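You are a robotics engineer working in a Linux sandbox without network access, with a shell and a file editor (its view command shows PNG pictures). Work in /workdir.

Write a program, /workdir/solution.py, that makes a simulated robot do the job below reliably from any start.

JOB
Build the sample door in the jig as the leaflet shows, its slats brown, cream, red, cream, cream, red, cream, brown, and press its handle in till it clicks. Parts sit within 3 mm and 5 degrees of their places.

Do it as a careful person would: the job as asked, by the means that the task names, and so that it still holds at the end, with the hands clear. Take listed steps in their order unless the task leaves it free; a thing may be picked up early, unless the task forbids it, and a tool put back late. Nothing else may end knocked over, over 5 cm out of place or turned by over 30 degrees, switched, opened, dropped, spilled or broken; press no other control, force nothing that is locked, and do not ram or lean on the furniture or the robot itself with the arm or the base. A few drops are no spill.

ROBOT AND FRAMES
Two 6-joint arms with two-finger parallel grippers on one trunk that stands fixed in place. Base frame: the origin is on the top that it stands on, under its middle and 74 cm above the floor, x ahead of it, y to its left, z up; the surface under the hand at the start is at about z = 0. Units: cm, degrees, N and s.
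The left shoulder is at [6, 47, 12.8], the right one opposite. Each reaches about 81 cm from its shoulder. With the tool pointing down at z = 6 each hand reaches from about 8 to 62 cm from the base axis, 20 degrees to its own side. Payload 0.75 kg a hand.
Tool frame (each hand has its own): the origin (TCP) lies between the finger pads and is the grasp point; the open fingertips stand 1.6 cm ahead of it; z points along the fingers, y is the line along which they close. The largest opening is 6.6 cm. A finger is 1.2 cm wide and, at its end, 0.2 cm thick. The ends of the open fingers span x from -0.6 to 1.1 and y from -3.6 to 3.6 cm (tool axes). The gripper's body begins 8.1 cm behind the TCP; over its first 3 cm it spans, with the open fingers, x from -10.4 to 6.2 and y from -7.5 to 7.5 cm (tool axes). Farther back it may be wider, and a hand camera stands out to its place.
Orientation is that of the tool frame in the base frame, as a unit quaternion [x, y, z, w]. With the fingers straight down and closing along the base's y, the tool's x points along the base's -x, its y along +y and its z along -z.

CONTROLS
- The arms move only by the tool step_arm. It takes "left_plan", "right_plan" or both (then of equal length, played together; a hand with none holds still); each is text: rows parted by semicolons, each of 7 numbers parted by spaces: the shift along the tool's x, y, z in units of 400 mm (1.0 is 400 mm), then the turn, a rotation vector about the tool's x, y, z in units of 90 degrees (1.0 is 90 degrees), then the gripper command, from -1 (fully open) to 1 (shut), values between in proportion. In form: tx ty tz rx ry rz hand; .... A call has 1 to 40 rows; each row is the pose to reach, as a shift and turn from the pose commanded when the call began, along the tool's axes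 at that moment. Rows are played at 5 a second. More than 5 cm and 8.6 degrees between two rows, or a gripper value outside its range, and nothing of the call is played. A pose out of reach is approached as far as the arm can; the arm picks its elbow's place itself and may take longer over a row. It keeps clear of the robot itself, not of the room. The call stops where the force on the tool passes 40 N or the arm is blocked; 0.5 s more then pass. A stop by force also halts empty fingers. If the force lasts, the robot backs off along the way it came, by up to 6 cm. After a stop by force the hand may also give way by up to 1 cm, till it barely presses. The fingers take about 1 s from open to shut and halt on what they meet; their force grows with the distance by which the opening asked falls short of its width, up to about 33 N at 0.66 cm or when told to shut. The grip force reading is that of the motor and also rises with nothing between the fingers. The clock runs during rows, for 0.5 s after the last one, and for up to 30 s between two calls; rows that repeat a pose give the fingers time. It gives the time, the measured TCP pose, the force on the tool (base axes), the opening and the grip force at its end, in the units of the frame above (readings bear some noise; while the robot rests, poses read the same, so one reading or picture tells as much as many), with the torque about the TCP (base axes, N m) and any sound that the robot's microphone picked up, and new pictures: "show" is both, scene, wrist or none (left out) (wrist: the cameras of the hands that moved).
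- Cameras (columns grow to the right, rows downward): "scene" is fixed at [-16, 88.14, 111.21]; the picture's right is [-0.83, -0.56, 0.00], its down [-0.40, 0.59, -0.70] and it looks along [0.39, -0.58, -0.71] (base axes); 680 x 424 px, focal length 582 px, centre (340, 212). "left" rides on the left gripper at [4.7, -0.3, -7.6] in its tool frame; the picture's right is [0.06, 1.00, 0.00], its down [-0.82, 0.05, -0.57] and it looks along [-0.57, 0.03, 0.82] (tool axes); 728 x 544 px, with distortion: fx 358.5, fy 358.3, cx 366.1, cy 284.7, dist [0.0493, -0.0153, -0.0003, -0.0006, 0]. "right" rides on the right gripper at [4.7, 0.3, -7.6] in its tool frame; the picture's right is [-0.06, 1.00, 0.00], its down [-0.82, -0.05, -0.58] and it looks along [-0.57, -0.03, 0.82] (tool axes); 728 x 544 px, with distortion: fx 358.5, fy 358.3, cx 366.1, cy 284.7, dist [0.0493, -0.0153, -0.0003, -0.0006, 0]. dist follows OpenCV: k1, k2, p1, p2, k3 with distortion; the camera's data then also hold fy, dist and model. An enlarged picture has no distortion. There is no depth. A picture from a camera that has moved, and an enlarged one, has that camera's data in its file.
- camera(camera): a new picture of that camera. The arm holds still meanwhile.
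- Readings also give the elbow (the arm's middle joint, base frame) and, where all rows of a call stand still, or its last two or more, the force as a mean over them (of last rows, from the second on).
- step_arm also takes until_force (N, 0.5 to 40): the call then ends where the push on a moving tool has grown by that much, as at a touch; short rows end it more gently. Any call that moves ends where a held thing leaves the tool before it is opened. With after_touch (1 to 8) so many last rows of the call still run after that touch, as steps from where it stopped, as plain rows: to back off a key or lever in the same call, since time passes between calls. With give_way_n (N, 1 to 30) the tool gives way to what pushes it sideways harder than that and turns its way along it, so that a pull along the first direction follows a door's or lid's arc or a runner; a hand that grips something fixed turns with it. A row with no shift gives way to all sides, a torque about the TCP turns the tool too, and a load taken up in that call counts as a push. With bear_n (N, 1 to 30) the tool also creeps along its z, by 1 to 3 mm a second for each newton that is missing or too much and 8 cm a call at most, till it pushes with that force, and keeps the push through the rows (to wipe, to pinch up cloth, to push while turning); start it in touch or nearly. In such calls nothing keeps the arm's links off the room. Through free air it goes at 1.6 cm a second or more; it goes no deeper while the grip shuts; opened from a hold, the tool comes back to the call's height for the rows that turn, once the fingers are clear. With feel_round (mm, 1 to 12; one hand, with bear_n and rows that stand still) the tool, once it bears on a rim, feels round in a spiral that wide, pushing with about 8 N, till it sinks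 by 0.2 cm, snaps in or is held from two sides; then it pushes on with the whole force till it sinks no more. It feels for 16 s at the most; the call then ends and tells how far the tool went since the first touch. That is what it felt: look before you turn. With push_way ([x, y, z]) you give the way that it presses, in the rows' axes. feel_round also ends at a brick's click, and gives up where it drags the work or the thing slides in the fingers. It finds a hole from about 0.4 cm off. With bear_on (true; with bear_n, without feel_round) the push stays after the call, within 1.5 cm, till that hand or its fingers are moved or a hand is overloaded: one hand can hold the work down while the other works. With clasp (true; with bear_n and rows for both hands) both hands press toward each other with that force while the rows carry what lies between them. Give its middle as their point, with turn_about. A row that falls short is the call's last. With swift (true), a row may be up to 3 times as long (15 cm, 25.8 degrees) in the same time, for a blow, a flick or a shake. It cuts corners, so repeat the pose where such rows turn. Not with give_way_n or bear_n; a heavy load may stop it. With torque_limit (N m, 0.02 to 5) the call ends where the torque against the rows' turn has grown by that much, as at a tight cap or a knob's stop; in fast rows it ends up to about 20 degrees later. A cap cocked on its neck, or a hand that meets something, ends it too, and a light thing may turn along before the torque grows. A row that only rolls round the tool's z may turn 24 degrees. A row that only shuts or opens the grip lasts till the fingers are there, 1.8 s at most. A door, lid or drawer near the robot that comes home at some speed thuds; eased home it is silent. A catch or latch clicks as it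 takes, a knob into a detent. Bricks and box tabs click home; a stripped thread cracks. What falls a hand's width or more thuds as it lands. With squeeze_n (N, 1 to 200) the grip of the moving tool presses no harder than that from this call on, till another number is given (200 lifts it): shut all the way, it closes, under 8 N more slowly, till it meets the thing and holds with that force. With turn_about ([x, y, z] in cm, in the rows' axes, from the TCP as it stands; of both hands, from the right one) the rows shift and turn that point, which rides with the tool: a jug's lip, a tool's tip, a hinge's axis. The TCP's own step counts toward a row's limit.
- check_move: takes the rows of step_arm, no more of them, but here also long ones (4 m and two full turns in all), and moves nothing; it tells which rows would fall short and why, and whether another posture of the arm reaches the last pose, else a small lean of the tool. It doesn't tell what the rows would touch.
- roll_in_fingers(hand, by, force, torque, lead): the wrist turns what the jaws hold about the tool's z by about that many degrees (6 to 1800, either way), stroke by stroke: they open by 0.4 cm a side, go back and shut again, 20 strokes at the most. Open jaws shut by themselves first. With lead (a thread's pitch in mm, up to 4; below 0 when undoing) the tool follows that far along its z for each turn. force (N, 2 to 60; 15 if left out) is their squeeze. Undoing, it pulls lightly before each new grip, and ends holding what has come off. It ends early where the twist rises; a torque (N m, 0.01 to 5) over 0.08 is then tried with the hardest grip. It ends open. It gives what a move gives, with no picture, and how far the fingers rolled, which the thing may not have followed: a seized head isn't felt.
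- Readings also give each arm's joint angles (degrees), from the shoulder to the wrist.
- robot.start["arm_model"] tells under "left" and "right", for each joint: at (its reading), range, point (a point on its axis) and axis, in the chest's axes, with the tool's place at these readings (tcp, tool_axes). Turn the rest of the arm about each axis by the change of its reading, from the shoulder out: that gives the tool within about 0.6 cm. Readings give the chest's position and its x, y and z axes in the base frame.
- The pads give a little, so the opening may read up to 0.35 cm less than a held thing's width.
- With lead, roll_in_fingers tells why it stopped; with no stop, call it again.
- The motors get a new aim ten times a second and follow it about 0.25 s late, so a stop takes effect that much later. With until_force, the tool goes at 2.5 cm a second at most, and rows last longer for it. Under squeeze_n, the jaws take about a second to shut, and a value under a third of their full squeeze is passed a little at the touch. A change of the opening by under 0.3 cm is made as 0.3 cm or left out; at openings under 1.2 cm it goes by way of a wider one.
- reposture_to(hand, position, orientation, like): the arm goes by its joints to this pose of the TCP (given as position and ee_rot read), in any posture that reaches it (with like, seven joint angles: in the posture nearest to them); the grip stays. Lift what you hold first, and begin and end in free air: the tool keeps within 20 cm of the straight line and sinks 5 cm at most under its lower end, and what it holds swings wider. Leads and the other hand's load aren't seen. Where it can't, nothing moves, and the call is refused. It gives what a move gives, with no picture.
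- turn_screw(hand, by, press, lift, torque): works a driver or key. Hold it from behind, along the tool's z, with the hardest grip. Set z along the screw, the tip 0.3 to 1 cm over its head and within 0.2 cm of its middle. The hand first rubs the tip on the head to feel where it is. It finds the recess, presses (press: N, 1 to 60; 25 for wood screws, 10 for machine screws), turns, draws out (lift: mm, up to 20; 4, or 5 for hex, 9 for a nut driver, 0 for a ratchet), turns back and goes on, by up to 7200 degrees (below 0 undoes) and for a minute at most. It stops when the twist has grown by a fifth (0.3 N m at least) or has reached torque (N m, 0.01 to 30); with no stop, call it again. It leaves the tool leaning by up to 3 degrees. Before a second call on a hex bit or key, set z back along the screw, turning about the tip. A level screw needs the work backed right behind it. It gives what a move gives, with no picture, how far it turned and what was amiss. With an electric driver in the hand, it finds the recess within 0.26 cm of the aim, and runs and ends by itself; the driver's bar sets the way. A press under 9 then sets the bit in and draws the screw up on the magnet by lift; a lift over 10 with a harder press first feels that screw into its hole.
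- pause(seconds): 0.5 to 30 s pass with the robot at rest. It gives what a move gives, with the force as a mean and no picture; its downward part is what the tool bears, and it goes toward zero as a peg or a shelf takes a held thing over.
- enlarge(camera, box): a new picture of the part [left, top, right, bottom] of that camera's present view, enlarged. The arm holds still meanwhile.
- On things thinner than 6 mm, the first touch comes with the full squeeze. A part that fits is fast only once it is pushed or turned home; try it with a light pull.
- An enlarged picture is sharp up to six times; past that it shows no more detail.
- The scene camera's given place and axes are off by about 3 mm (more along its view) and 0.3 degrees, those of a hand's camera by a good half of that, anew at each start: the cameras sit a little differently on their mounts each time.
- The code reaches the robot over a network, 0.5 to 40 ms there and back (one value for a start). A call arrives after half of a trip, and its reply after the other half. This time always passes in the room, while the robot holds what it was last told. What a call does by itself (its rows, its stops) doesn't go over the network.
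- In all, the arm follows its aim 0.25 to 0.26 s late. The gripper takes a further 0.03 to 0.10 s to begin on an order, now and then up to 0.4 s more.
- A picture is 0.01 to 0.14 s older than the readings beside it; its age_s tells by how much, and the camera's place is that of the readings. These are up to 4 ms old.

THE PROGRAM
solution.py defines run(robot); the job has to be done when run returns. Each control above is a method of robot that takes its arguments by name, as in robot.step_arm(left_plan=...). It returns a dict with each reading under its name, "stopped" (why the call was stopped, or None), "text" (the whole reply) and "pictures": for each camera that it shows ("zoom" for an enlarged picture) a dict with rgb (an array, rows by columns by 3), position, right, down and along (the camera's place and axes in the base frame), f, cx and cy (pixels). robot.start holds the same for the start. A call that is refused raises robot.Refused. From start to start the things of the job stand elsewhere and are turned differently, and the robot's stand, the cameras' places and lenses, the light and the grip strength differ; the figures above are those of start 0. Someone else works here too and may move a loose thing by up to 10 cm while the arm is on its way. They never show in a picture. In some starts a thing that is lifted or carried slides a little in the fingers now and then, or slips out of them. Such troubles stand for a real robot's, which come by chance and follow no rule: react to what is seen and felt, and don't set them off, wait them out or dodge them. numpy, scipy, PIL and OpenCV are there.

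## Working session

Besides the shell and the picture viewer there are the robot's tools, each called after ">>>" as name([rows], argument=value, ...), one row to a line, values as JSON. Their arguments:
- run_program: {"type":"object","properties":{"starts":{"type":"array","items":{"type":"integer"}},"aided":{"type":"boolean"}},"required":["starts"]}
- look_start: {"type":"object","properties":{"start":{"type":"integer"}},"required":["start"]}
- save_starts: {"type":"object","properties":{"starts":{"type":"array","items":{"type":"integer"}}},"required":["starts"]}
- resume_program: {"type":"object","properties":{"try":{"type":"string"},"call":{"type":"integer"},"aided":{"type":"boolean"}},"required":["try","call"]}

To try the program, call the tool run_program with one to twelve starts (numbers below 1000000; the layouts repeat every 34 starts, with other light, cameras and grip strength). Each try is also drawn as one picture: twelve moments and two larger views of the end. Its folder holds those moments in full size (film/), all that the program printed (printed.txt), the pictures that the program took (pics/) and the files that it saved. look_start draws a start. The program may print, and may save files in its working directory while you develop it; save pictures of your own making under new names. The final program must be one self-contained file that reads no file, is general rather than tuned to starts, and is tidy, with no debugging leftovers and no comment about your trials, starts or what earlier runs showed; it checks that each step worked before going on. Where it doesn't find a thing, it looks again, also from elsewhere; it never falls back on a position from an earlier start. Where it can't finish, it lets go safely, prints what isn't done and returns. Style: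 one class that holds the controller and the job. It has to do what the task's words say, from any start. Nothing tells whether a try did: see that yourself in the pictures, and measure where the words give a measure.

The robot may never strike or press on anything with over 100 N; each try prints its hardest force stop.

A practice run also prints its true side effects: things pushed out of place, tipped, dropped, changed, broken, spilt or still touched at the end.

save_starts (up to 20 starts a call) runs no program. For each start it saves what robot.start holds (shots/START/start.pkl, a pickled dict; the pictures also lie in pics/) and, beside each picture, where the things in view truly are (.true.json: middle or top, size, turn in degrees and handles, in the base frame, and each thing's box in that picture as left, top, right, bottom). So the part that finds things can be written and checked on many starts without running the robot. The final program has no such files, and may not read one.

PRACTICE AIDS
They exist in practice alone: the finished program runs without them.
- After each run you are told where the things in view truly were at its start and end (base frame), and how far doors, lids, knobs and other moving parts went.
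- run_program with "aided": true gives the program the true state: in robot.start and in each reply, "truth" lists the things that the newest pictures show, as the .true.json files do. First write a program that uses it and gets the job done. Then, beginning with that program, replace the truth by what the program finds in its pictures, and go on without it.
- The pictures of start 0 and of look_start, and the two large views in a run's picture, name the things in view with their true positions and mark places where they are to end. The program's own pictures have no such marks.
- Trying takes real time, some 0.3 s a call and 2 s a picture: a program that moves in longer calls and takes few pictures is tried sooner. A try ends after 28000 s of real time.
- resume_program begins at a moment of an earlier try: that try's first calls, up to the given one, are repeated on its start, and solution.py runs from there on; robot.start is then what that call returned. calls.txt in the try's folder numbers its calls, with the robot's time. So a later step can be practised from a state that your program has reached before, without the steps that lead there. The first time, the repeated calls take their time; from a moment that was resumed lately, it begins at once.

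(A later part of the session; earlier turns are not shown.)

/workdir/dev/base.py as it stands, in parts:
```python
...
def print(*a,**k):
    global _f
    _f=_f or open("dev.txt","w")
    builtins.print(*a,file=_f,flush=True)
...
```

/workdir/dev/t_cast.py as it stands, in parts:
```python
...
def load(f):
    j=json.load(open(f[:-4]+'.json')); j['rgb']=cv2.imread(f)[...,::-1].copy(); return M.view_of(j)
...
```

View /workdir/runs/067_start172/film.png

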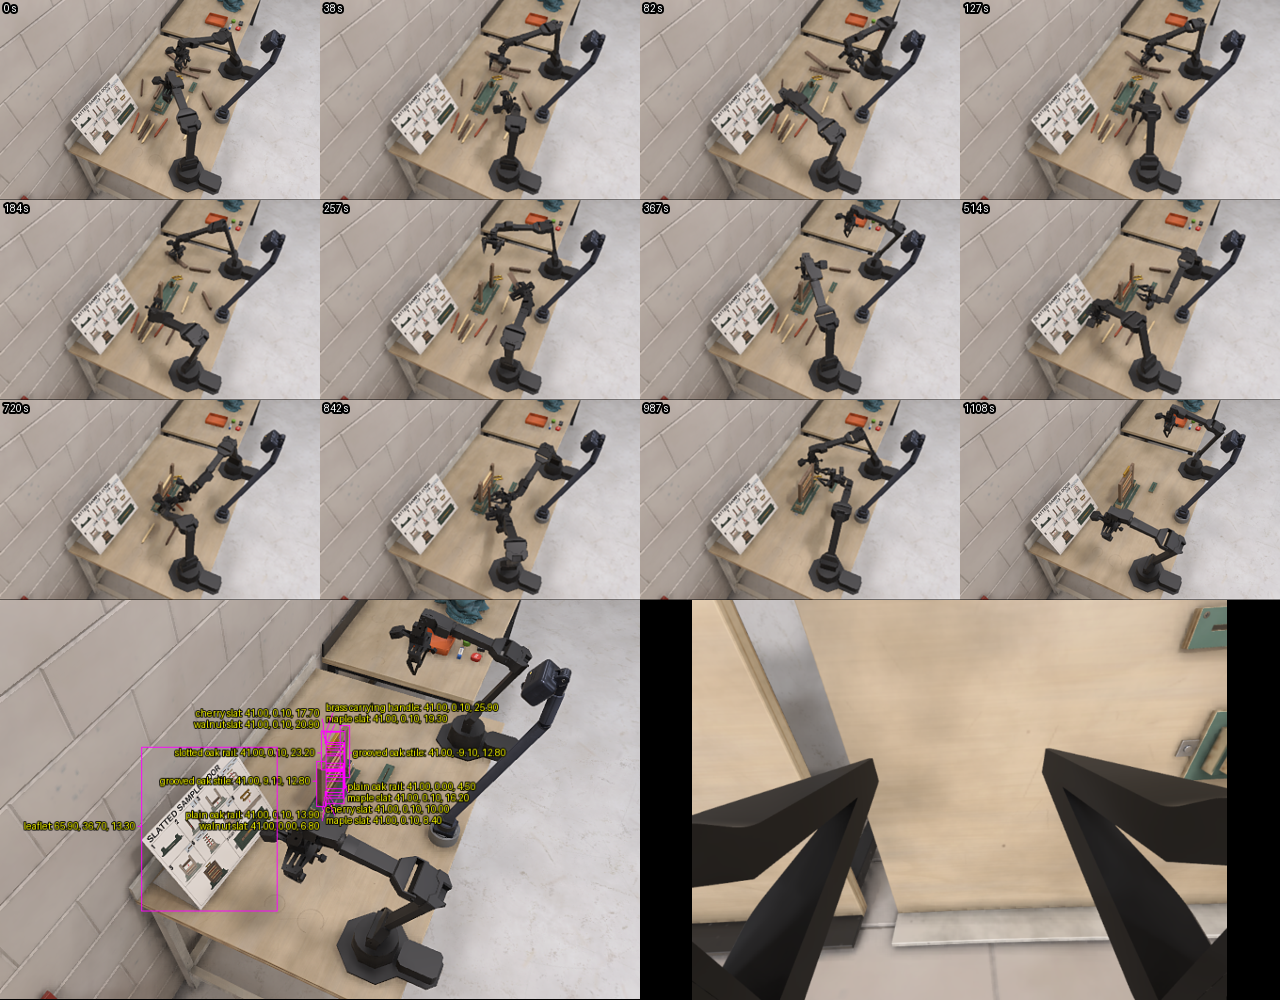

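>>> run_program(starts=[158,173,174,175,176,177,178,179,180,181,182])

```text
start 158: the program ran to its end; ended at 1073 s after 723 calls; force stops 0; side effects: none; picture: runs/068_start158/film.png
truly, at the start (base frame, cm): grooved oak stile middle [42.5, -33.1, 1.0], turned -72.0 degrees; grooved oak stile middle [40.3, -50.7, 1.0], turned -88.0 degrees; plain oak rail middle [41.6, 8.6, 1.5], turned -4.0 degrees; walnut slat middle [46.3, 22.0, 0.8], turned -83.0 degrees; maple slat middle [38.3, 26.3, 0.8], turned -83.0 degrees; cherry slat middle [50.8, 21.0, 0.8], turned -90.0 degrees; maple slat middle [12.1, 22.7, 0.8], turned -98.0 degrees; plain oak rail middle [10.9, -24.8, 1.5], turned -114.0 degrees; maple slat middle [54.6, 22.9, 0.8], turned -92.0 degrees; cherry slat middle [19.7, 27.0, 0.8], turned 102.0 degrees; maple slat middle [22.9, -3.2, 0.8], turned -28.0 degrees; walnut slat middle [25.7, 14.5, 0.8], turned 178.0 degrees; slotted oak rail middle [26.0, -15.7, 1.5], turned -24.0 degrees; brass carrying handle middle [53.4, -20.1, 0.7], turned -99.0 degrees; leaflet middle [67.2, 22.6, 13.3], turned -89.0 degrees
truly, at the end (base frame, cm): grooved oak stile middle [41.0, -19.1, 12.8], turned -90.0 degrees; grooved oak stile middle [41.0, -0.8, 12.8], turned 90.0 degrees; plain oak rail middle [41.0, -10.0, 4.5], turned -90.0 degrees; walnut slat middle [41.0, -10.0, 6.8], turned -90.0 degrees; maple slat middle [41.0, -10.0, 8.4], turned 90.0 degrees; cherry slat middle [41.0, -10.0, 10.0], turned 90.0 degrees; maple slat middle [41.0, -10.0, 11.6], turned -90.0 degrees; plain oak rail middle [41.0, -10.0, 13.9], turned 90.0 degrees; maple slat middle [41.0, -10.0, 19.3], turned -90.0 degrees; cherry slat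 middle [41.0, -10.0, 17.7], turned 90.0 degrees; maple slat middle [41.0, -10.0, 16.2], turned 90.0 degrees; walnut slat middle [41.0, -9.9, 20.9], turned -90.0 degrees; slotted oak rail middle [41.0, -9.8, 23.2], turned 90.0 degrees; brass carrying handle middle [41.0, -9.8, 25.9], turned 89.0 degrees
Setback with 6 parts in place: the left arm was stopped on its way (stopped in row 7 (left hand): the held thing left the tool; the commanded pose is now the measured one).
Setback with 11 parts in place: the slat has slipped out of the left hand.
The door is built and its handle has clicked in.
The tops of the stiles are within 1.5 mm of their places.

start 173: the program ran to its end; ended at 1740 s after 1057 calls; force stops 12, the hardest at 62 N; side effects: none; picture: runs/068_start173/film.png
truly, at the start (base frame, cm): grooved oak stile middle [47.3, -41.6, 1.0], turned -87.0 degrees; grooved oak stile middle [43.5, -51.4, 1.0], turned -79.0 degrees; plain oak rail middle [24.8, -9.4, 1.5], turned -95.0 degrees; walnut slat middle [42.7, 21.9, 0.8], turned -85.0 degrees; maple slat middle [24.2, 26.0, 0.8], turned -90.0 degrees; cherry slat middle [54.6, -16.4, 0.8], turned -124.0 degrees; maple slat middle [33.6, 24.9, 0.8], turned -96.0 degrees; plain oak rail middle [22.8, -37.9, 1.5], turned 18.0 degrees; maple slat middle [49.1, 16.1, 0.8], turned -81.0 degrees; cherry slat middle [12.3, 8.7, 0.8], turned -106.0 degrees; maple slat middle [19.4, 16.3, 0.8], turned -97.0 degrees; walnut slat middle [32.8, 8.5, 0.8], turned -5.0 degrees; slotted oak rail middle [11.0, -14.7, 1.5], turned -73.0 degrees; leaflet middle [62.6, 25.5, 13.3], turned -90.0 degrees
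truly, at the end (base frame, cm): grooved oak stile middle [36.0, -19.1, 12.8], turned -90.0 degrees; grooved oak stile middle [36.0, -0.9, 12.8], turned 90.0 degrees; plain oak rail middle [36.0, -10.1, 13.9], turned 90.0 degrees; walnut slat middle [36.0, -10.0, 20.9], turned 90.0 degrees; maple slat middle [36.0, -10.0, 11.6], turned 90.0 degrees; cherry slat middle [36.0, -10.0, 10.0], turned -90.0 degrees; maple slat middle [36.0, -10.1, 16.2], turned -90.0 degrees; plain oak rail middle [36.0, -10.0, 4.5], turned -90.0 degrees; maple slat middle [36.0, -10.1, 19.3], turned 90.0 degrees; cherry slat middle [36.0, -10.1, 17.7], turned 90.0 degrees; maple slat middle [36.0, -10.0, 8.4], turned 90.0 degrees; walnut slat middle [36.0, -10.0, 6.8], turned 90.0 degrees; slotted oak rail middle [36.0, -9.9, 23.2], turned 90.0 degrees; brass carrying handle middle [36.0, -9.9, 25.9], turned 90.0 degrees
Setback with 0 parts in place: the right hand has missed the handle.
Setback with 0 parts in place: the right hand has missed the handle.
Setback with 0 parts in place: the right hand has missed the handle.
Setback with 0 parts in place: the right hand has missed the handle.
Setback with 0 parts in place: the right hand has missed the handle.
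Setback with 0 parts in place: the right hand has missed the handle.
Setback with 0 parts in place: the right hand doesn't get to the handle.
Setback with 0 parts in place: the right hand doesn't get to the handle.
Setback with 0 parts in place: the right hand doesn't get to the handle.
Setback with 0 parts in place: the right hand doesn't get to the handle.
Setback with 0 parts in place: the right hand doesn't get to the handle.
Setback with 0 parts in place: the right hand doesn't get to the handle.
Setback with 0 parts in place: the right hand doesn't get to the handle.
Setback with 0 parts in place: the right hand doesn't get to the handle.
Setback with 0 parts in place: the right hand doesn't get to the handle.
Setback with 0 parts in place: the right hand doesn't get to the handle.
Setback with 0 parts in place: the right hand doesn't get to the handle.
Setback with 0 parts in place: the right hand doesn't get to the handle.
Setback with 3 parts in place: the slat has slipped out of the left hand.
Setback with 9 parts in place: the slat has slipped out of the left hand.
Setback with 10 parts in place: the left arm was stopped on its way (stopped in row 20 (left hand): the held thing left the tool; the commanded pose is now the measured one).
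The door is built and its handle has clicked in.
The tops of the stiles are within 1.5 mm of their places.

start 174: the program ran to its end; ended at 1122 s after 745 calls; force stops 0; side effects: none; picture: runs/068_start174/film.png
truly, at the start (base frame, cm): grooved oak stile middle [47.0, -30.8, 1.0], turned -81.0 degrees; grooved oak stile middle [35.9, -41.7, 1.0], turned -105.0 degrees; plain oak rail middle [20.6, 19.1, 1.5], turned 16.0 degrees; walnut slat middle [31.2, 36.8, 0.8], turned 82.0 degrees; maple slat middle [12.9, 30.2, 0.8], turned 44.0 degrees; cherry slat middle [49.0, 33.4, 0.8], turned -109.0 degrees; maple slat middle [38.1, 34.5, 0.8], turned -84.0 degrees; plain oak rail middle [9.4, -9.7, 1.5], turned -73.0 degrees; maple slat middle [50.2, 14.7, 0.8], turned -112.0 degrees; cherry slat middle [32.2, -1.5, 0.8], turned 106.0 degrees; maple slat middle [16.8, 3.0, 0.8], turned 6.0 degrees; walnut slat middle [42.7, 32.4, 0.8], turned -92.0 degrees; slotted oak rail middle [55.7, -17.4, 1.5], turned 26.0 degrees; brass carrying handle middle [55.9, -3.2, 0.7], turned -113.0 degrees; leaflet middle [66.9, 37.4, 13.3], turned -89.0 degrees
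truly, at the end (base frame, cm): grooved oak stile middle [41.0, 9.1, 12.8], turned 90.0 degrees; grooved oak stile middle [41.0, -9.1, 12.8], turned -90.0 degrees; plain oak rail middle [41.0, 0.0, 4.5], turned 90.0 degrees; walnut slat middle [41.0, 0.0, 6.8], turned -90.0 degrees; maple slat middle [41.0, 0.0, 16.2], turned -90.0 degrees; cherry slat middle [41.0, 0.0, 17.7], turned 90.0 degrees; maple slat middle [41.0, 0.0, 19.3], turned 90.0 degrees; plain oak rail middle [41.0, 0.0, 13.9], turned -90.0 degrees; maple slat middle [41.0, 0.0, 11.6], turned -90.0 degrees; cherry slat middle [41.0, 0.0, 10.0], turned -90.0 degrees; maple slat middle [41.0, 0.0, 8.4], turned -90.0 degrees; walnut slat middle [41.0, 0.0, 20.9], turned 90.0 degrees; slotted oak rail middle [41.0, 0.1, 23.2], turned -90.0 degrees; brass carrying handle middle [41.0, 0.1, 25.9], turned 90.0 degrees; leaflet middle [66.9, 37.4, 13.3], turned -89.0 degrees
Setback with 0 parts in place: the right arm was stopped on its way (stopped in row 15 (right hand): the held thing left the tool; the commanded pose is now the measured one).
Setback with 9 parts in place: the left arm was stopped on its way (stopped in row 5 (left hand): the held thing left the tool; the commanded pose is now the measured one).
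Setback with 10 parts in place: the slat has slipped out of the left hand.
The door is built and its handle has clicked in.
The tops of the stiles are within 0.7 mm of their places.

start 175: the program ran to its end; ended at 1118 s after 714 calls; force stops 0; side effects: none; picture: runs/068_start175/film.png
truly, at the start (base frame, cm): grooved oak stile middle [46.6, -23.5, 1.0], turned -86.0 degrees; grooved oak stile middle [52.1, -36.5, 1.0], turned -112.0 degrees; plain oak rail middle [26.9, 1.3, 1.5], turned -91.0 degrees; walnut slat middle [12.9, 29.7, 0.8], turned 168.0 degrees; maple slat middle [44.1, 19.5, 0.8], turned -8.0 degrees; cherry slat middle [24.3, 14.0, 0.8], turned 10.0 degrees; maple slat middle [9.5, 18.8, 0.8], turned 3.0 degrees; plain oak rail middle [13.7, -6.8, 1.5], turned 123.0 degrees; maple slat middle [56.2, 7.1, 0.8], turned -170.0 degrees; cherry slat middle [29.4, 32.7, 0.8], turned 97.0 degrees; maple slat middle [52.6, 36.3, 0.8], turned -106.0 degrees; walnut slat middle [44.0, 35.6, 0.8], turned -105.0 degrees; slotted oak rail middle [58.5, -4.8, 1.5], turned 82.0 degrees; brass carrying handle middle [30.4, -31.7, 0.7], turned -39.0 degrees; leaflet middle [67.3, 32.0, 13.3], turned -90.0 degrees
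truly, at the end (base frame, cm): grooved oak stile middle [41.0, 9.1, 12.8], turned 90.0 degrees; grooved oak stile middle [41.0, -9.1, 12.8], turned -90.0 degrees; plain oak rail middle [41.0, 0.0, 13.9], turned 90.0 degrees; walnut slat middle [41.0, 0.0, 6.8], turned 90.0 degrees; maple slat middle [41.0, 0.0, 11.6], turned -90.0 degrees; cherry slat middle [41.0, -0.1, 17.7], turned 90.0 degrees; maple slat middle [41.0, 0.0, 8.4], turned -90.0 degrees; plain oak rail middle [41.0, 0.0, 4.5], turned 90.0 degrees; maple slat middle [41.0, -0.1, 16.2], turned 90.0 degrees; cherry slat middle [41.0, 0.0, 10.0], turned -90.0 degrees; maple slat middle [41.0, -0.1, 19.3], turned -90.0 degrees; walnut slat middle [41.0, 0.0, 20.9], turned 90.0 degrees; slotted oak rail middle [41.0, -0.1, 23.2], turned -90.0 degrees; brass carrying handle middle [41.0, -0.1, 25.9], turned 91.0 degrees
The door is built and its handle has clicked in.
The tops of the stiles are within 1.5 mm of their places.

start 176: the program ran to its end; ended at 1108 s after 705 calls; force stops 0; side effects: none; picture: runs/068_start176/film.png
truly, at the start (base frame, cm): grooved oak stile middle [31.3, -36.1, 1.0], turned -96.0 degrees; grooved oak stile middle [39.3, -46.4, 1.0], turned -96.0 degrees; plain oak rail middle [16.3, 0.4, 1.5], turned 14.0 degrees; walnut slat middle [51.9, 5.9, 0.8], turned -14.0 degrees; maple slat middle [4.7, 17.2, 0.8], turned 52.0 degrees; cherry slat middle [38.5, 28.3, 0.8], turned -85.0 degrees; maple slat middle [28.3, 26.1, 0.8], turned -89.0 degrees; plain oak rail middle [6.5, -29.3, 1.5], turned -18.0 degrees; maple slat middle [52.4, -8.7, 0.8], turned 154.0 degrees; cherry slat middle [17.9, 13.7, 0.8], turned 78.0 degrees; maple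 slat middle [22.6, 36.1, 0.8], turned 89.0 degrees; walnut slat middle [33.6, 29.1, 0.8], turned -91.0 degrees; slotted oak rail middle [7.9, -16.3, 1.5], turned 117.0 degrees; brass carrying handle middle [53.1, -20.4, 0.7], turned 58.0 degrees; leaflet middle [54.2, 32.5, 13.3], turned -89.0 degrees
truly, at the end (base frame, cm): grooved oak stile middle [31.0, 4.1, 12.8], turned 90.0 degrees; grooved oak stile middle [31.0, -14.1, 12.8], turned -90.0 degrees; plain oak rail middle [31.0, -5.0, 13.9], turned 90.0 degrees; walnut slat middle [31.0, -5.0, 20.9], turned -90.0 degrees; maple slat middle [31.0, -5.0, 11.6], turned 90.0 degrees; cherry slat middle [31.0, -5.0, 17.7], turned 90.0 degrees; maple slat middle [31.0, -5.0, 16.2], turned 90.0 degrees; plain oak rail middle [31.0, -5.0, 4.5], turned 90.0 degrees; maple slat middle [31.0, -5.0, 19.3], turned 90.0 degrees; cherry slat middle [31.0, -5.0, 10.0], turned -90.0 degrees; maple slat middle [31.0, -5.0, 8.4], turned -90.0 degrees; walnut slat middle [31.0, -5.0, 6.8], turned 90.0 degrees; slotted oak rail middle [31.0, -5.0, 23.2], turned 90.0 degrees; brass carrying handle middle [31.0, -5.0, 25.9], turned 89.0 degrees; leaflet middle [54.2, 32.5, 13.3], turned -89.0 degrees
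Setback with 1 parts in place: the stile isn't where it was.
The door is built and its handle has clicked in.
The tops of the stiles are within 1.2 mm of their places.

start 177: the program ran to its end; ended at 1199 s after 762 calls; force stops 0; side effects: none; picture: runs/068_start177/film.png
truly, at the start (base frame, cm): grooved oak stile middle [47.4, -35.7, 1.0], turned -86.0 degrees; grooved oak stile middle [44.0, -51.4, 1.0], turned -58.0 degrees; plain oak rail middle [11.9, -13.9, 1.5], turned 144.0 degrees; walnut slat middle [46.6, 22.4, 0.8], turned -90.0 degrees; maple slat middle [17.7, 5.9, 0.8], turned 129.0 degrees; cherry slat middle [52.2, 26.2, 0.8], turned 75.0 degrees; maple slat middle [35.7, 16.1, 0.8], turned -97.0 degrees; plain oak rail middle [8.4, -32.6, 1.5], turned 154.0 degrees; maple slat middle [53.9, -16.4, 0.8], turned 126.0 degrees; cherry slat middle [41.0, 22.2, 0.8], turned 89.0 degrees; maple slat middle [28.1, 5.2, 0.8], turned 88.0 degrees; walnut slat middle [24.9, 24.9, 0.8], turned 50.0 degrees; slotted oak rail middle [59.3, -26.3, 1.5], turned 1.0 degrees; brass carrying handle middle [21.5, -48.8, 0.7], turned -19.0 degrees; leaflet middle [67.4, 23.0, 13.3], turned -90.0 degrees
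truly, at the end (base frame, cm): grooved oak stile middle [41.0, -19.1, 12.8], turned -90.0 degrees; grooved oak stile middle [41.0, -0.9, 12.8], turned 90.0 degrees; plain oak rail middle [41.0, -10.0, 13.9], turned 90.0 degrees; walnut slat middle [41.0, -10.0, 6.8], turned -90.0 degrees; maple slat middle [41.0, -10.0, 8.4], turned -90.0 degrees; cherry slat middle [41.0, -9.9, 17.7], turned -90.0 degrees; maple slat middle [41.0, -10.0, 19.3], turned 90.0 degrees; plain oak rail middle [41.0, -10.0, 4.5], turned -90.0 degrees; maple slat middle [41.0, -10.0, 11.6], turned 90.0 degrees; cherry slat middle [41.0, -10.0, 10.0], turned -90.0 degrees; maple slat middle [41.0, -10.0, 16.2], turned 90.0 degrees; walnut slat middle [41.0, -9.9, 20.9], turned 90.0 degrees; slotted oak rail middle [41.0, -9.9, 23.2], turned 90.0 degrees; brass carrying handle middle [41.0, -9.9, 25.9], turned 90.0 degrees
Setback with 2 parts in place: the rail isn't where it was.
Setback with 11 parts in place: the left arm was stopped on its way (stopped in row 16 (left hand): the held thing left the tool; the commanded pose is now the measured one).
The door is built and its handle has clicked in.
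The tops of the stiles are within 1.2 mm of their places.

start 178: the program ran to its end; ended at 1217 s after 779 calls; force stops 0; side effects: none; picture: runs/068_start178/film.png
truly, at the start (base frame, cm): grooved oak stile middle [46.5, -21.6, 1.0], turned -85.0 degrees; grooved oak stile middle [42.5, -37.7, 1.0], turned -116.0 degrees; plain oak rail middle [32.3, -7.6, 1.5], turned -109.0 degrees; walnut slat middle [46.4, 31.8, 0.8], turned -83.0 degrees; maple slat middle [21.8, 11.9, 0.8], turned -127.0 degrees; cherry slat middle [50.9, 33.4, 0.8], turned -90.0 degrees; maple slat middle [9.4, 26.5, 0.8], turned -87.0 degrees; plain oak rail middle [12.4, -26.2, 1.5], turned -125.0 degrees; maple slat middle [55.1, 31.0, 0.8], turned -90.0 degrees; cherry slat middle [25.4, 29.6, 0.8], turned -62.0 degrees; maple slat middle [40.8, 20.9, 0.8], turned -1.0 degrees; walnut slat middle [35.0, 40.0, 0.8], turned 95.0 degrees; slotted oak rail middle [63.9, -0.8, 1.5], turned 178.0 degrees; brass carrying handle middle [11.6, -9.5, 0.7], turned -131.0 degrees; leaflet middle [66.9, 31.7, 13.3], turned -90.0 degrees
truly, at the end (base frame, cm): grooved oak stile middle [41.0, 9.1, 12.8], turned 90.0 degrees; grooved oak stile middle [41.0, -9.1, 12.8], turned -90.0 degrees; plain oak rail middle [41.0, 0.0, 13.9], turned -90.0 degrees; walnut slat middle [41.0, 0.0, 20.9], turned 90.0 degrees; maple slat middle [41.0, 0.0, 8.4], turned 90.0 degrees; cherry slat middle [41.0, 0.0, 17.7], turned 90.0 degrees; maple slat middle [41.0, 0.0, 19.3], turned -90.0 degrees; plain oak rail middle [41.0, 0.0, 4.5], turned 90.0 degrees; maple slat middle [41.0, 0.0, 16.2], turned -90.0 degrees; cherry slat middle [41.0, 0.0, 10.0], turned -90.0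 degrees; maple slat middle [41.0, 0.0, 11.6], turned 90.0 degrees; walnut slat middle [41.0, 0.0, 6.8], turned -90.0 degrees; slotted oak rail middle [41.0, 0.0, 23.2], turned 90.0 degrees; brass carrying handle middle [41.0, 0.0, 25.9], turned 91.0 degrees
Setback with 0 parts in place: the left hand doesn't get to the slotted rail.
Setback with 0 parts in place: the left hand doesn't get to the slotted rail.
Setback with 0 parts in place: the stile doesn't go down into its socket.
The door is built and its handle has clicked in.
The tops of the stiles are within 1.1 mm of their places.

start 179: the program ran to its end; ended at 1177 s after 784 calls; force stops 0; side effects: none; picture: runs/068_start179/film.png
truly, at the start (base frame, cm): grooved oak stile middle [44.3, -35.5, 1.0], turned -83.0 degrees; grooved oak stile middle [41.6, -43.1, 1.0], turned -86.0 degrees; plain oak rail middle [26.9, -6.3, 1.5], turned 106.0 degrees; walnut slat middle [31.0, 23.3, 0.8], turned 85.0 degrees; maple slat middle [15.8, 29.3, 0.8], turned 131.0 degrees; cherry slat middle [45.0, 14.9, 0.8], turned -1.0 degrees; maple slat middle [11.1, 15.9, 0.8], turned -167.0 degrees; plain oak rail middle [13.1, 1.2, 1.5], turned -93.0 degrees; maple slat middle [54.8, 28.2, 0.8], turned -89.0 degrees; cherry slat middle [24.9, 8.3, 0.8], turned -177.0 degrees; maple slat middle [52.4, -5.4, 0.8], turned -75.0 degrees; walnut slat middle [41.9, 28.9, 0.8], turned 141.0 degrees; slotted oak rail middle [49.7, -26.2, 1.5], turned -173.0 degrees; brass carrying handle middle [9.5, -23.5, 0.7], turned 153.0 degrees; leaflet middle [67.4, 28.0, 13.3], turned -90.0 degrees
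truly, at the end (base frame, cm): grooved oak stile middle [41.0, 4.1, 12.8], turned 90.0 degrees; grooved oak stile middle [41.0, -14.1, 12.8], turned -90.0 degrees; plain oak rail middle [41.0, -5.0, 13.9], turned 90.0 degrees; walnut slat middle [41.0, -5.0, 20.9], turned 90.0 degrees; maple slat middle [41.0, -5.0, 16.2], turned -90.0 degrees; cherry slat middle [41.0, -5.0, 17.7], turned -90.0 degrees; maple slat middle [41.0, -5.0, 8.4], turned 90.0 degrees; plain oak rail middle [41.0, -5.0, 4.5], turned -90.0 degrees; maple slat middle [41.0, -5.0, 11.6], turned 90.0 degrees; cherry slat middle [41.0, -5.0, 10.0], turned 90.0 degrees; maple slat middle [41.0, -5.0, 19.3], turned 90.0 degrees; walnut slat middle [41.0, -5.0, 6.8], turned 90.0 degrees; slotted oak rail middle [41.0, -5.0, 23.2], turned -90.0 degrees; brass carrying handle middle [41.0, -5.0, 25.9], turned 90.0 degrees
Setback with 2 parts in place: the right arm was stopped on its way (stopped in row 1 (right hand): the held thing left the tool; the commanded pose is now the measured one).
Setback with 3 parts in place: the slat has slipped out of the left hand.
Setback with 12 parts in place: the slotted rail has slipped out of the right hand.
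The door is built and its handle has clicked in.
The tops of the stiles are within 0.8 mm of their places.

start 180: the program ran to its end; ended at 1231 s after 802 calls; force stops 0; side effects: none; picture: runs/068_start180/film.png
truly, at the start (base frame, cm): grooved oak stile middle [52.8, -38.5, 1.0], turned -80.0 degrees; grooved oak stile middle [49.9, -48.6, 1.0], turned -92.0 degrees; plain oak rail middle [21.4, -13.1, 1.5], turned 20.0 degrees; walnut slat middle [41.4, 30.3, 0.8], turned 84.0 degrees; maple slat middle [19.3, 33.7, 0.8], turned 2.0 degrees; cherry slat middle [45.9, 21.8, 0.8], turned -89.0 degrees; maple slat middle [32.1, 24.8, 0.8], turned -93.0 degrees; plain oak rail middle [20.7, -37.2, 1.5], turned 162.0 degrees; maple slat middle [48.8, 3.1, 0.8], turned 88.0 degrees; cherry slat middle [23.6, 13.7, 0.8], turned -109.0 degrees; maple slat middle [36.2, 32.5, 0.8], turned -93.0 degrees; walnut slat middle [14.2, 19.8, 0.8], turned -120.0 degrees; slotted oak rail middle [57.6, -13.6, 1.5], turned -60.0 degrees; brass carrying handle middle [12.1, -4.6, 0.7], turned -13.0 degrees; leaflet middle [62.2, 27.9, 13.3], turned -91.0 degrees
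truly, at the end (base frame, cm): grooved oak stile middle [36.0, -19.1, 12.8], turned -90.0 degrees; grooved oak stile middle [36.0, -0.9, 12.8], turned 90.0 degrees; plain oak rail middle [36.0, -10.0, 13.9], turned 90.0 degrees; walnut slat middle [36.0, -10.0, 20.9], turned -90.0 degrees; maple slat middle [36.0, -10.0, 11.6], turned 90.0 degrees; cherry slat middle [36.0, -10.0, 17.7], turned 90.0 degrees; maple slat middle [36.0, -10.0, 8.4], turned 90.0 degrees; plain oak rail middle [36.0, -10.0, 4.5], turned 90.0 degrees; maple slat middle [36.0, -10.1, 16.2], turned 90.0 degrees; cherry slat middle [36.0, -10.0, 10.0], turned -90.0 degrees; maple slat middle [36.0, -10.0, 19.3], turned 90.0 degrees; walnut slat middle [36.0, -10.0, 6.8], turned -90.0 degrees; slotted oak rail middle [36.0, -10.0, 23.2], turned -90.0 degrees; brass carrying handle middle [36.0, -10.0, 25.9], turned 89.0 degrees; leaflet middle [62.2, 27.9, 13.3], turned -91.0 degrees
Setback with 4 parts in place: the slat isn't where it was.
Setback with 9 parts in place: the slat has slipped out of the left hand.
Setback with 10 parts in place: the slat has slipped out of the left hand.
Setback with 13 parts in place: the handle has slipped out of the right hand.
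The door is built and its handle has clicked in.
The tops of the stiles are within 1.7 mm of their places.

start 181: the program ran to its end; ended at 1025 s after 708 calls; force stops 0; side effects: none; picture: runs/068_start181/film.png
truly, at the start (base frame, cm): grooved oak stile middle [48.5, -29.6, 1.0], turned -93.0 degrees; grooved oak stile middle [46.3, -37.9, 1.0], turned -85.0 degrees; plain oak rail middle [14.0, -27.4, 1.5], turned 165.0 degrees; walnut slat middle [47.0, 46.3, 0.8], turned 87.0 degrees; maple slat middle [42.3, 30.1, 0.8], turned -84.0 degrees; cherry slat middle [47.7, 12.1, 0.8], turned -78.0 degrees; maple slat middle [37.9, 31.0, 0.8], turned -90.0 degrees; plain oak rail middle [17.2, -0.6, 1.5], turned 94.0 degrees; maple slat middle [53.3, 23.5, 0.8], turned -96.0 degrees; cherry slat middle [7.7, 17.9, 0.8], turned 86.0 degrees; maple slat middle [22.0, 34.3, 0.8], turned 150.0 degrees; walnut slat middle [27.2, 14.7, 0.8], turned 34.0 degrees; slotted oak rail middle [61.2, -17.1, 1.5], turned -7.0 degrees; brass carrying handle middle [20.0, -37.9, 0.7], turned 157.0 degrees; leaflet middle [67.3, 24.8, 13.3], turned -89.0 degrees
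truly, at the end (base frame, cm): grooved oak stile middle [41.0, -9.1, 12.8], turned -90.0 degrees; grooved oak stile middle [41.0, 9.1, 12.8], turned 90.0 degrees; plain oak rail middle [41.0, 0.0, 4.5], turned 90.0 degrees; walnut slat middle [41.0, 0.0, 6.8], turned 90.0 degrees; maple slat middle [41.0, 0.0, 11.6], turned -90.0 degrees; cherry slat middle [41.0, 0.0, 17.7], turned 90.0 degrees; maple slat middle [41.0, 0.0, 8.4], turned -90.0 degrees; plain oak rail middle [41.0, 0.0, 13.9], turned 90.0 degrees; maple slat middle [41.0, 0.0, 16.2], turned 90.0 degrees; cherry slat middle [41.0, 0.0, 10.0], turned -90.0 degrees; maple slat middle [41.0, 0.0, 19.3], turned -90.0 degrees; walnut slat middle [41.0, 0.0, 20.9], turned -90.0 degrees; slotted oak rail middle [41.0, 0.0, 23.2], turned 90.0 degrees; brass carrying handle middle [41.0, 0.0, 25.9], turned 89.0 degrees
Setback with 9 parts in place: the fingers have no room at the slat.
The door is built and its handle has clicked in.
The tops of the stiles are within 1.2 mm of their places.

start 182: the program ran to its end; ended at 1128 s after 741 calls; force stops 0; side effects: none; picture: runs/068_start182/film.png
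truly, at the start (base frame, cm): grooved oak stile middle [45.3, -39.7, 1.0], turned -83.0 degrees; grooved oak stile middle [35.5, -47.1, 1.0], turned -91.0 degrees; plain oak rail middle [13.1, -8.3, 1.5], turned 26.0 degrees; walnut slat middle [35.1, 18.0, 0.8], turned -101.0 degrees; maple slat middle [8.7, 6.0, 0.8], turned -100.0 degrees; cherry slat middle [47.3, -13.4, 0.8], turned -71.0 degrees; maple slat middle [14.4, 34.4, 0.8], turned -162.0 degrees; plain oak rail middle [30.0, -52.7, 1.5], turned 0.0 degrees; maple slat middle [44.4, 23.4, 0.8], turned -84.0 degrees; cherry slat middle [17.9, 18.6, 0.8], turned 67.0 degrees; maple slat middle [39.9, 27.7, 0.8], turned 92.0 degrees; walnut slat middle [27.2, 21.9, 0.8], turned 107.0 degrees; slotted oak rail middle [6.0, -28.4, 1.5], turned -85.0 degrees; brass carrying handle middle [41.5, -30.4, 0.7], turned 32.0 degrees; leaflet middle [57.4, 21.1, 13.3], turned -90.0 degrees
truly, at the end (base frame, cm): grooved oak stile middle [31.0, -0.9, 12.8], turned 90.0 degrees; grooved oak stile middle [31.0, -19.1, 12.8], turned -90.0 degrees; plain oak rail middle [31.0, -10.0, 13.9], turned 90.0 degrees; walnut slat middle [31.0, -10.0, 20.9], turned -90.0 degrees; maple slat middle [31.0, -10.0, 16.2], turned -90.0 degrees; cherry slat middle [31.0, -10.0, 10.0], turned -90.0 degrees; maple slat middle [31.0, -10.0, 19.3], turned -90.0 degrees; plain oak rail middle [31.0, -10.0, 4.5], turned -90.0 degrees; maple slat middle [31.0, -10.0, 11.6], turned 90.0 degrees; cherry slat middle [31.0, -10.0, 17.7], turned -90.0 degrees; maple slat middle [31.0, -10.0, 8.4], turned -90.0 degrees; walnut slat middle [31.0, -10.0, 6.8], turned -90.0 degrees; slotted oak rail middle [31.0, -9.9, 23.2], turned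 -90.0 degrees; brass carrying handle middle [31.0, -9.9, 25.9], turned 89.0 degrees; leaflet middle [57.4, 21.1, 13.3], turned -90.0 degrees
Setback with 0 parts in place: the left hand has missed the slat.
Setback with 10 parts in place: there is no grasp for the cream slat.
Setback with 12 parts in place: the left hand has missed the slotted rail.
The door is built and its handle has clicked in.
The tops of the stiles are within 1.3 mm of their places.
```

```bash
cd /workdir; head -5 runs/068_start173/calls.txt | cut -c1-300; grep -n -iE "stop" runs/068_start173/calls.txt | cut -c1-260 | head -40; ls runs/068_start173/pics | wc -l; ls runs/068_start173/pics | head -8; cat dev/sheet.py; python - <<'EOF'
import json
for t in json.load(open('/workdir/shots/3/pics/000_scene.true.json'))['things']: print(t['name'],t['centre'],t.get('yaw'))
EOF
```

```text
1 0.8 s reposture_to
2 3.8 s step_arm
3 3.8 s camera
4 4.9 s reposture_to
5 8.8 s step_arm
718
000_left.json
000_left.png
000_right.json
000_right.png
000_scene.json
000_scene.png
003_left.json
003_left.png
import sys, glob, cv2, numpy as np, os
run, out = sys.argv[1], sys.argv[2]
lo, hi = int(sys.argv[3]), int(sys.argv[4])
files = sorted((int(os.path.basename(f).split('_')[0]), f) for f in glob.glob(f'/workdir/runs/{run}/pics/*.png'))
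files = [(n, f) for n, f in files if lo <= n <= hi]
if len(sys.argv) > 5: files = [(n, f) for n, f in files if n in map(int, sys.argv[5].split(','))]
ims = []
for n, f in files:
    im = cv2.resize(cv2.imread(f), (400, 300)); t = os.path.basename(f)[:-4]
    cv2.putText(im, t, (2, 14), 0, .5, (0, 0, 0), 3); cv2.putText(im, t, (2, 14), 0, .5, (0, 255, 255), 1); ims.append(im)
c = 4
while len(ims) % c: ims.append(0 * ims[0])
cv2.imwrite(out, np.vstack([np.hstack(ims[i:i + c]) for i in range(0, len(ims), c)])); print([n for n, _ in files])
grooved oak stile [47.3, -41.6, 1.0] -87.0
grooved oak stile [43.5, -51.4, 1.0] -79.0
plain oak rail [24.8, -9.4, 1.5] -95.0
walnut slat [42.7, 21.9, 0.8] -85.0
maple slat [24.2, 26.0, 0.8] -90.0
cherry slat [54.6, -16.4, 0.8] -124.0
maple slat [33.6, 24.9, 0.8] -96.0
plain oak rail [22.8, -37.9, 1.5] 18.0
maple slat [49.1, 16.1, 0.8] -81.0
cherry slat [12.3, 8.7, 0.8] -106.0
maple slat [19.4, 16.3, 0.8] -97.0
walnut slat [32.8, 8.5, 0.8] -5.0
slotted oak rail [11.0, -14.7, 1.5] -73.0
brass carrying handle [12.6, -27.3, 0.7] -7.0
leaflet [62.6, 25.5, 13.3] -90.0
```

```bash
cd /workdir && cat src/f_take.py
```

```text
    # ------------------------------------------------------------ taking a part

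    def holder(self):
        return next((hand for hand in HANDS if self.arms[hand].held), None)

    def holds(self, hand, grasp):
        return -0.27 < self.width(hand) - grasp.width < 0.1

    def forget(self, part, spot, spread):
        """Gives a part up as lost, to be looked for around this spot first."""
        self.loose = [other for other in self.loose if other is not part]
        self.unseen = 0.04 + np.exp(-0.5 * (length(BENCH[..., :2] - spot[:2]) / spread) ** 2)
        self.disturbed, self.surveyed = True, False

    def mistrust(self, part):
        """Has a part looked at afresh before it is tried again."""
        part.inspected, part.rank = False, 0.8
        if part.examined:
            self.forget(part, part.pose[:3, 3], 9)

    def sight_loose(self, hand, part, leeway):
        """Looks at a part on the bench and puts it where this arm finds it. False if it isn't there."""
        view = self.take_picture(hand, carry(part.pose, corners(part.shape.bounds + [[-2], [2]])))
        others, fits = [other for other in self.things() if other is not part], []
        for tilt in (0.2, 4.0):
            free, seen = self.camera_freedom(view), Record(shape=part.shape, pose=part.pose)
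            lying = freedom([seen], shift(*part.pose[:3, 3]), [leeway, leeway, 0.1 * tilt, tilt, tilt, 6 * leeway])
            fit_edges([view], [seen], others, [free, lying])
            pose = self.camera_pose(hand, view.read) @ inverse(view.pose) @ seen.pose
            fits.append((seen.found * (seen.shown >= 12) - 0.03 * tilt, tilt, pose))
            if fits[-1][0] > 0.85:
                break
        found, _, pose = max(fits)
        if found > 0.55:
            part.pose, view.pose = pose, self.camera_pose(hand, view.read)
            if self.tell_rail(part, [view]):
                self.surveyed = False
                raise Setback("a rail isn't as it seemed from afar")
        return found > 0.55

    def pick(self, part, picking):
        hand, grasp, arm = picking.hand, picking.grasp, self.arms[picking.hand]
        arm.opening = OPEN
        self.failed_grasps.append(picking.tool)
        self.go(hand, picking.joints[3], picking.joints)
        for back, leeway in ((2.5, 0.6), (0, 0.15)):
            if not self.sight_loose(hand, part, leeway):
                self.forget(part, part.pose[:3, 3], 9)
                raise Setback(f"the {part.kind} isn't where it was")
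            tool, arm.opening = picking.rise @ part.pose @ picking.twisted @ grasp.pose, picking.opening
            if self.gap_meter(hand, self.room([part])[1:], picking.opening)(self.solve(hand, tool)) < -0.1:
                raise Setback(f"the fingers have no room at the {part.kind}")
            aim = tool @ shift(0, 0, -back)
            went = self.glide(hand, [aim @ shift(0, 0, -2), aim], 1.5 if back else 0.7)
            if not went or (self.settle(hand, aim, 0.13, 4 if back else 2) > 0.55 and not back):
                self.mistrust(part)
                raise Setback(f"the {hand} hand doesn't get to the {part.kind}")
        self.grip(hand, 0)
        if not self.holds(hand, grasp):
            self.grip(hand, picking.opening)
            self.forget(part, part.pose[:3, 3], 9)
            raise Setback(f"the {hand} hand has missed the {part.kind}")
        self.loose, self.failed_grasps = [other for other in self.loose if other is not part], self.failed_grasps[:-1]
        self.note_hold(hand, part, grasp, part.pose @ picking.twisted)
        part.setbacks = 0
        self.glide(hand, [shift(0, 0, 1.5) @ tool, shift(0, 0, 7) @ tool], 1.2)
        self.check_hold(hand)

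    def drag(self, part):
        """Draws a part to where it can be grasped, with shut fingers over its far edge; False if there is no way."""
        pairs, body, up = self.room([part])[1:], part.shape.spheres, np.array([0, 0, 1.0])
        top = part.pose[:3, 3] + up * (abs(part.pose[2, 1:3]) @ part.shape.half[1:])
        for far, heading in itertools.product((6, 10), self.random.permutation(np.arange(0, 360, 20))):
            ahead = turn("z", heading)[:3, 0]
            way = np.outer(np.linspace(0, far, 6), ahead)
            poses = shift(*way.T) @ part.pose
            gaps = gap_to(solids(pairs), carry(poses, body[:, :3]), body[:, 3])
            sooner = Record(kind=part.kind, shape=part.shape, pose=poses[-2])
            if gaps[1:].min() > min(gaps[0] - 0.05, 0.3) and self.any_picking(sooner, pairs, TWISTS[:1]):
                edge = top - ahead * (0.5 + (part.shape.half / (abs(ahead @ part.pose[:3, :3]) + 1e-6)).min())
                touch = self.touching(part, edge, [3.5 * up, *way, way[-1] + 3.5 * up])
                if touch:
                    break
        else:
            return False
        hand, tool, joints = touch
        self.arms[hand].opening = OPEN
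        self.go(hand, joints[0], joints)
        if self.sight_loose(hand, part, 0.6):
            tool = shift(*(part.pose - poses[0])[:3, 3]) @ tool
            self.poise(hand, tool)
            tools = shift(*(way - 0.8 * up).T) @ tool
            if self.glide(hand, tools[:1], 0.4):
                self.glide(hand, tools[1:], 0.5)
            self.lift_off(hand, self.tool(hand))
        self.forget(part, poses[-1, :3, 3], 7)
        return True

    def poise(self, hand, tool):
        """Shuts the fingers and brings them to rest just over this pose."""
        self.grip(hand, 0)
        self.glide(hand, [shift(0, 0, 0.8) @ tool], 0.8)
        self.settle(hand, shift(0, 0, 0.8) @ tool)

    def lift_off(self, hand, tool):
        """Raises shut fingertips from a part and opens them a little on the way, so that nothing clings to them."""
        self.glide(hand, [shift(0, 0, 1.2 + min(self.tool(hand)[2, 3] - tool[2, 3], 0)) @ tool], 0.8)
        self.grip(hand, 1.2)
        self.glide(hand, [shift(0, 0, 3.5) @ tool], 0.8)

    def note_hold(self, hand, part, hold, pose):
        """Notes that a hand has shut on a part that was at this pose; the pads bring it square and into their middle.

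        part.in_hand is how it lies in the hand; part.grasp also takes in what the arm's model is off by just now.
        """
        off = step_of(inverse(self.tool(hand)) @ pose @ hold.pose)
        part.grasp = part.in_hand = pose_of(off * (1, 0, 1, 0, 1, 0)) @ inverse(hold.pose)
        part.hold, self.arms[hand].held = hold, part

    def check_hold(self, hand):
        part = self.arms[hand].held
        if self.width(hand) < part.hold.width - 0.45:
            raise Setback(f"the {part.kind} has slipped out of the {hand} hand")

    def take(self, kind, stuff, place):
        """Picks up a part of this kind and stuff or, where the fingers can't get at one, a part in their way."""
        def matches():
            parts = [part for part in self.loose if (part.kind, part.stuff) == (kind, stuff)]
            return sorted(parts, key=lambda part: -part.rank)

        if not self.search_bench(matches, 16):
            for part in self.surplus():
                self.mistrust(part)
            raise Setback(f"no {stuff} {kind} is to be seen")
        for twists, part in itertools.product(TWISTS[:3], matches()):
            if not part.inspected and (kind == "stile" or part.rank < 1.1):
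                return self.inspect(part)
            picking = self.plan_pick(part, place, twists)
            if picking:
                return self.pick(part, picking)
        for part in matches():
            near = sorted(self.loose, key=lambda other: length(other.pose[:3, 3] - part.pose[:3, 3]))
            for other in near[:5]:
                picking = self.any_picking(part, self.room([part, other])[1:]) and self.any_picking(other)
                if picking:
                    return self.pick(other, picking)
        if any(map(self.drag, matches())):
            return None
        for part in matches():
            self.mistrust(part)
        raise Setback(f"there is no grasp for the {stuff} {kind}")

    def make_room(self):
        """Picks up a part that lies in the door's way or that the door would put out of reach; False if none does."""
        door = (self.jig.pose, DOOR_HULL)
        pairs = self.room(self.loose)[1:] + [door]
        for part in self.loose:
            in_the_way = gap_to(solids([door]), carry(part.pose, part.shape.spheres[:, :3]), np.zeros(1)) < 0.3
            if in_the_way or (part.kind != "stile" and not self.any_picking(part, pairs, TWISTS[:1])):
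                if not part.inspected and part.rank < 1.1:
                    self.inspect(part)
                    return True
                picking = self.any_picking(part)
                if picking:
                    self.pick(part, picking)
                    return True
        return False

    def sight_held(self, hand, leeway, view=None, bodies=(), freedoms=()):
        """Fits the part in this hand in the hand's own view, and with other bodies in a view from the other hand.

        The part may have slid or pivoted between the pads. This gives its pose, or None if it isn't made out.
        """
        self.check_hold(hand)
        part, own = self.arms[hand].held, self.take_picture(hand)
        tool = self.camera_pose(hand, own.read) @ inverse(self.mount(hand))
        pads, views = shift(0.6, 0, 0.8), [own] if view is None else [own, view]
        others = [other for other in self.things() if not among(other, bodies)]
        starts, fits = [body.pose for body in bodies], []
        for slide, pivot, handicap in SLIPS:
            if any(fit.merit > 0.89 - handicap for fit in fits):
                break
            slipped = pads @ turn("y", pivot) @ inverse(pads) @ part.in_hand @ shift(slide, 0, 0)
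            seen = Record(shape=part.shape, pose=tool @ slipped)
            for body, pose in zip(bodies, starts):
                body.pose = pose
            spread = np.r_[0.4, 0, 0.3, 0, 4, 0] * (1.8 if handicap else leeway) + (0, 0.05, 0, 1.2, 0, 0.6)
            cameras = [self.camera_freedom(own, [seen])] + [self.camera_freedom(other) for other in views[1:]]
            fit_edges(views, [seen, *bodies], others, [freedom([seen], tool @ pads, spread), *cameras, *freedoms])
            fits.append(Record(merit=(seen.found * seen.shown + 1) / (seen.shown + 2) - handicap, pose=seen.pose,
                               poses=[thing.pose for thing in (*views, *bodies)]))
        best = max(fits, key=lambda fit: fit.merit)
        made_out = best.merit > (0.72 if view is None else 0.64)
        for thing, pose in zip((*views, *bodies), best.poses) if made_out else zip(bodies, starts):
            thing.pose = pose
        if not made_out:
            return None
        part.in_hand = self.mount(hand) @ inverse(own.pose) @ best.pose
        part.grasp = part.in_hand if view is None else inverse(tool) @ best.pose
        return best.pose

    def hand_over(self, giver, grasp, meeting):
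        """Passes the held part to the other hand, unless it has shifted on the way and a new plan is needed."""
        taker, part = OTHER[giver], self.arms[giver].held
        planned = part.in_hand
        self.go(giver, meeting.give)
        self.sight_held(giver, 1.0)
        if not alike(planned, part.in_hand, 1, 8):
            return
        self.arms[taker].opening = OPEN
        self.go(taker, meeting.take)
        for back, leeway in ((3.0, 1.0), (0, 0.4)):
            view = self.take_picture(taker)
            pose = self.sight_held(giver, leeway, view)
            if pose is None:
                raise Setback(f"the {part.kind} isn't made out in the {giver} hand")
            pose = self.camera_pose(taker, view.read) @ inverse(view.pose) @ pose
            if not alike(planned, part.in_hand, 3.5, 20) or self.hands_fit(self.true_grasp(part), grasp) < 0.25:
                raise Setback(f"the {part.kind} has slid too far to be handed over like this")
            aim, self.arms[taker].opening = pose @ grasp.pose @ shift(0, 0, -back), grasp.width + grasp.spare
            if not self.glide(taker, [aim @ shift(0, 0, -1.5), aim], 1.2):
                raise Setback(f"the {taker} hand was stopped at the {part.kind}")
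        if self.settle(taker, aim, 0.18, 8) > 0.45:
            raise Setback(f"the {taker} hand doesn't get to the {part.kind}")
        self.check_hold(giver)
        self.grip(taker, 0)
        if not self.holds(taker, grasp):
            self.grip(taker, grasp.width + grasp.spare)
            raise Setback(f"the {taker} hand has missed the {part.kind}")
        opening, self.arms[giver].held = part.hold.width + 0.6 * part.hold.spare, None
        self.note_hold(taker, part, grasp, pose)
        self.grip(giver, opening)
        self.glide(giver, [self.tool(giver) @ shift(0, 0, -7)])
        self.arms[giver].opening = OPEN

    def true_grasp(self, part):
        """The grasp as the part now lies in the hand; its spot is where the fingertips reach farthest over the part."""
        pose, axes = inverse(part.in_hand), part.hold.middle @ turn("x", 90 * part.hold.side)
        tips = carry(inverse(axes) @ pose, [(0.1, 0, 1.6), (1.1, 0, 1.6)])
        spot = np.interp(tips[0, 2] - tips[1, 2], (-0.2, 0.2), tips[:, 0])
        return Record(**{**vars(part.hold), "pose": pose, "spot": spot, "margin": 0})

    def put_down(self, hand):
        """Lays the held part on a free spot of the bench, well within reach and away from the jig.

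        A part that has pivoted far in the fingers is set down on one end, so that the hand stays above the bench.
        """
        arm, count = self.arms[hand], 4000
        part, planned = arm.held, arm.held.in_hand
        height = 0.67 if part.kind == "handle" and part.hold.side % 2 else part.shape.half[2 - part.hold.side % 2]
        tilts = np.array(sorted(range(-170, 181, 10), key=abs))
        rises = height + 0.1 + part.shape.half[0] * abs(np.sin(np.radians(tilts)))
        rests = shift(0, 0, rises) @ turn("y", tilts) @ turn("x", -90 * part.hold.side)
        least = np.argmax(above_bench(rests @ inverse(planned)))
        x, y, heading = self.random.uniform((14, -44, 0), (48, 44, 360), (count, 3)).T
        poses = shift(x, y, 0) @ turn("z", heading) @ rests[least]
        joints = self.solve(hand, shift(0, 0, np.array([0, 7]))[:, None] @ poses @ inverse(planned))
        chosen = np.nonzero(slack(joints).min(0) > 6)[0][:800]
        if not len(chosen):
            raise Setback(f"the {part.kind} can't be laid down as it is held")
        gaps = self.gap_meter(hand, self.room()[1:], part.hold.width + 2, part)(joints[0, chosen])
        from_jig = gap_to(solids([(self.jig.pose, JIG_HULL)]), poses[chosen, None, :3, 3], np.zeros(1), 14)
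        reach = length(poses[chosen, :2, 3] - shoulder_of(hand)[:2, 3])
        merit = 2 * np.minimum(gaps, 3) + from_jig / 4 - abs(reach - 36) / 10 + self.random.uniform(0, 1, len(chosen))
        if gaps[merit.argmax()] < 0.5:
            raise Setback(f"there is no free spot for the {part.kind}")
        best = chosen[merit.argmax()]
        self.go(hand, joints[1, best], joints[:, best])
        self.sight_held(hand, 1.0)
        if not alike(planned, part.in_hand, 2.5, 15):
            raise Setback(f"the {part.kind} has shifted in the {hand} hand")
        tool = poses[best] @ inverse(part.in_hand)
        down = self.glide(hand, [tool], 0.5) and self.tool(hand)[2, 3] < tool[2, 3] + 0.6
        if not down and part.setbacks < 4:
            self.glide(hand, [shift(0, 0, 7) @ tool])
            raise Setback(f"something lies where the {part.kind} was to be laid down")
        self.grip(hand, part.hold.width + 0.7 * part.hold.spare)
        part.pose, part.rank, arm.held = shift(0, 0, -0.1) @ poses[best], 1.2, None
        part.inspected = part.examined = True
        self.loose.append(part)
        if tilts[least] or not down:
            self.forget(part, part.pose[:3, 3], 7)
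        self.glide(hand, [self.tool(hand) @ shift(0, 0, -7)])
```

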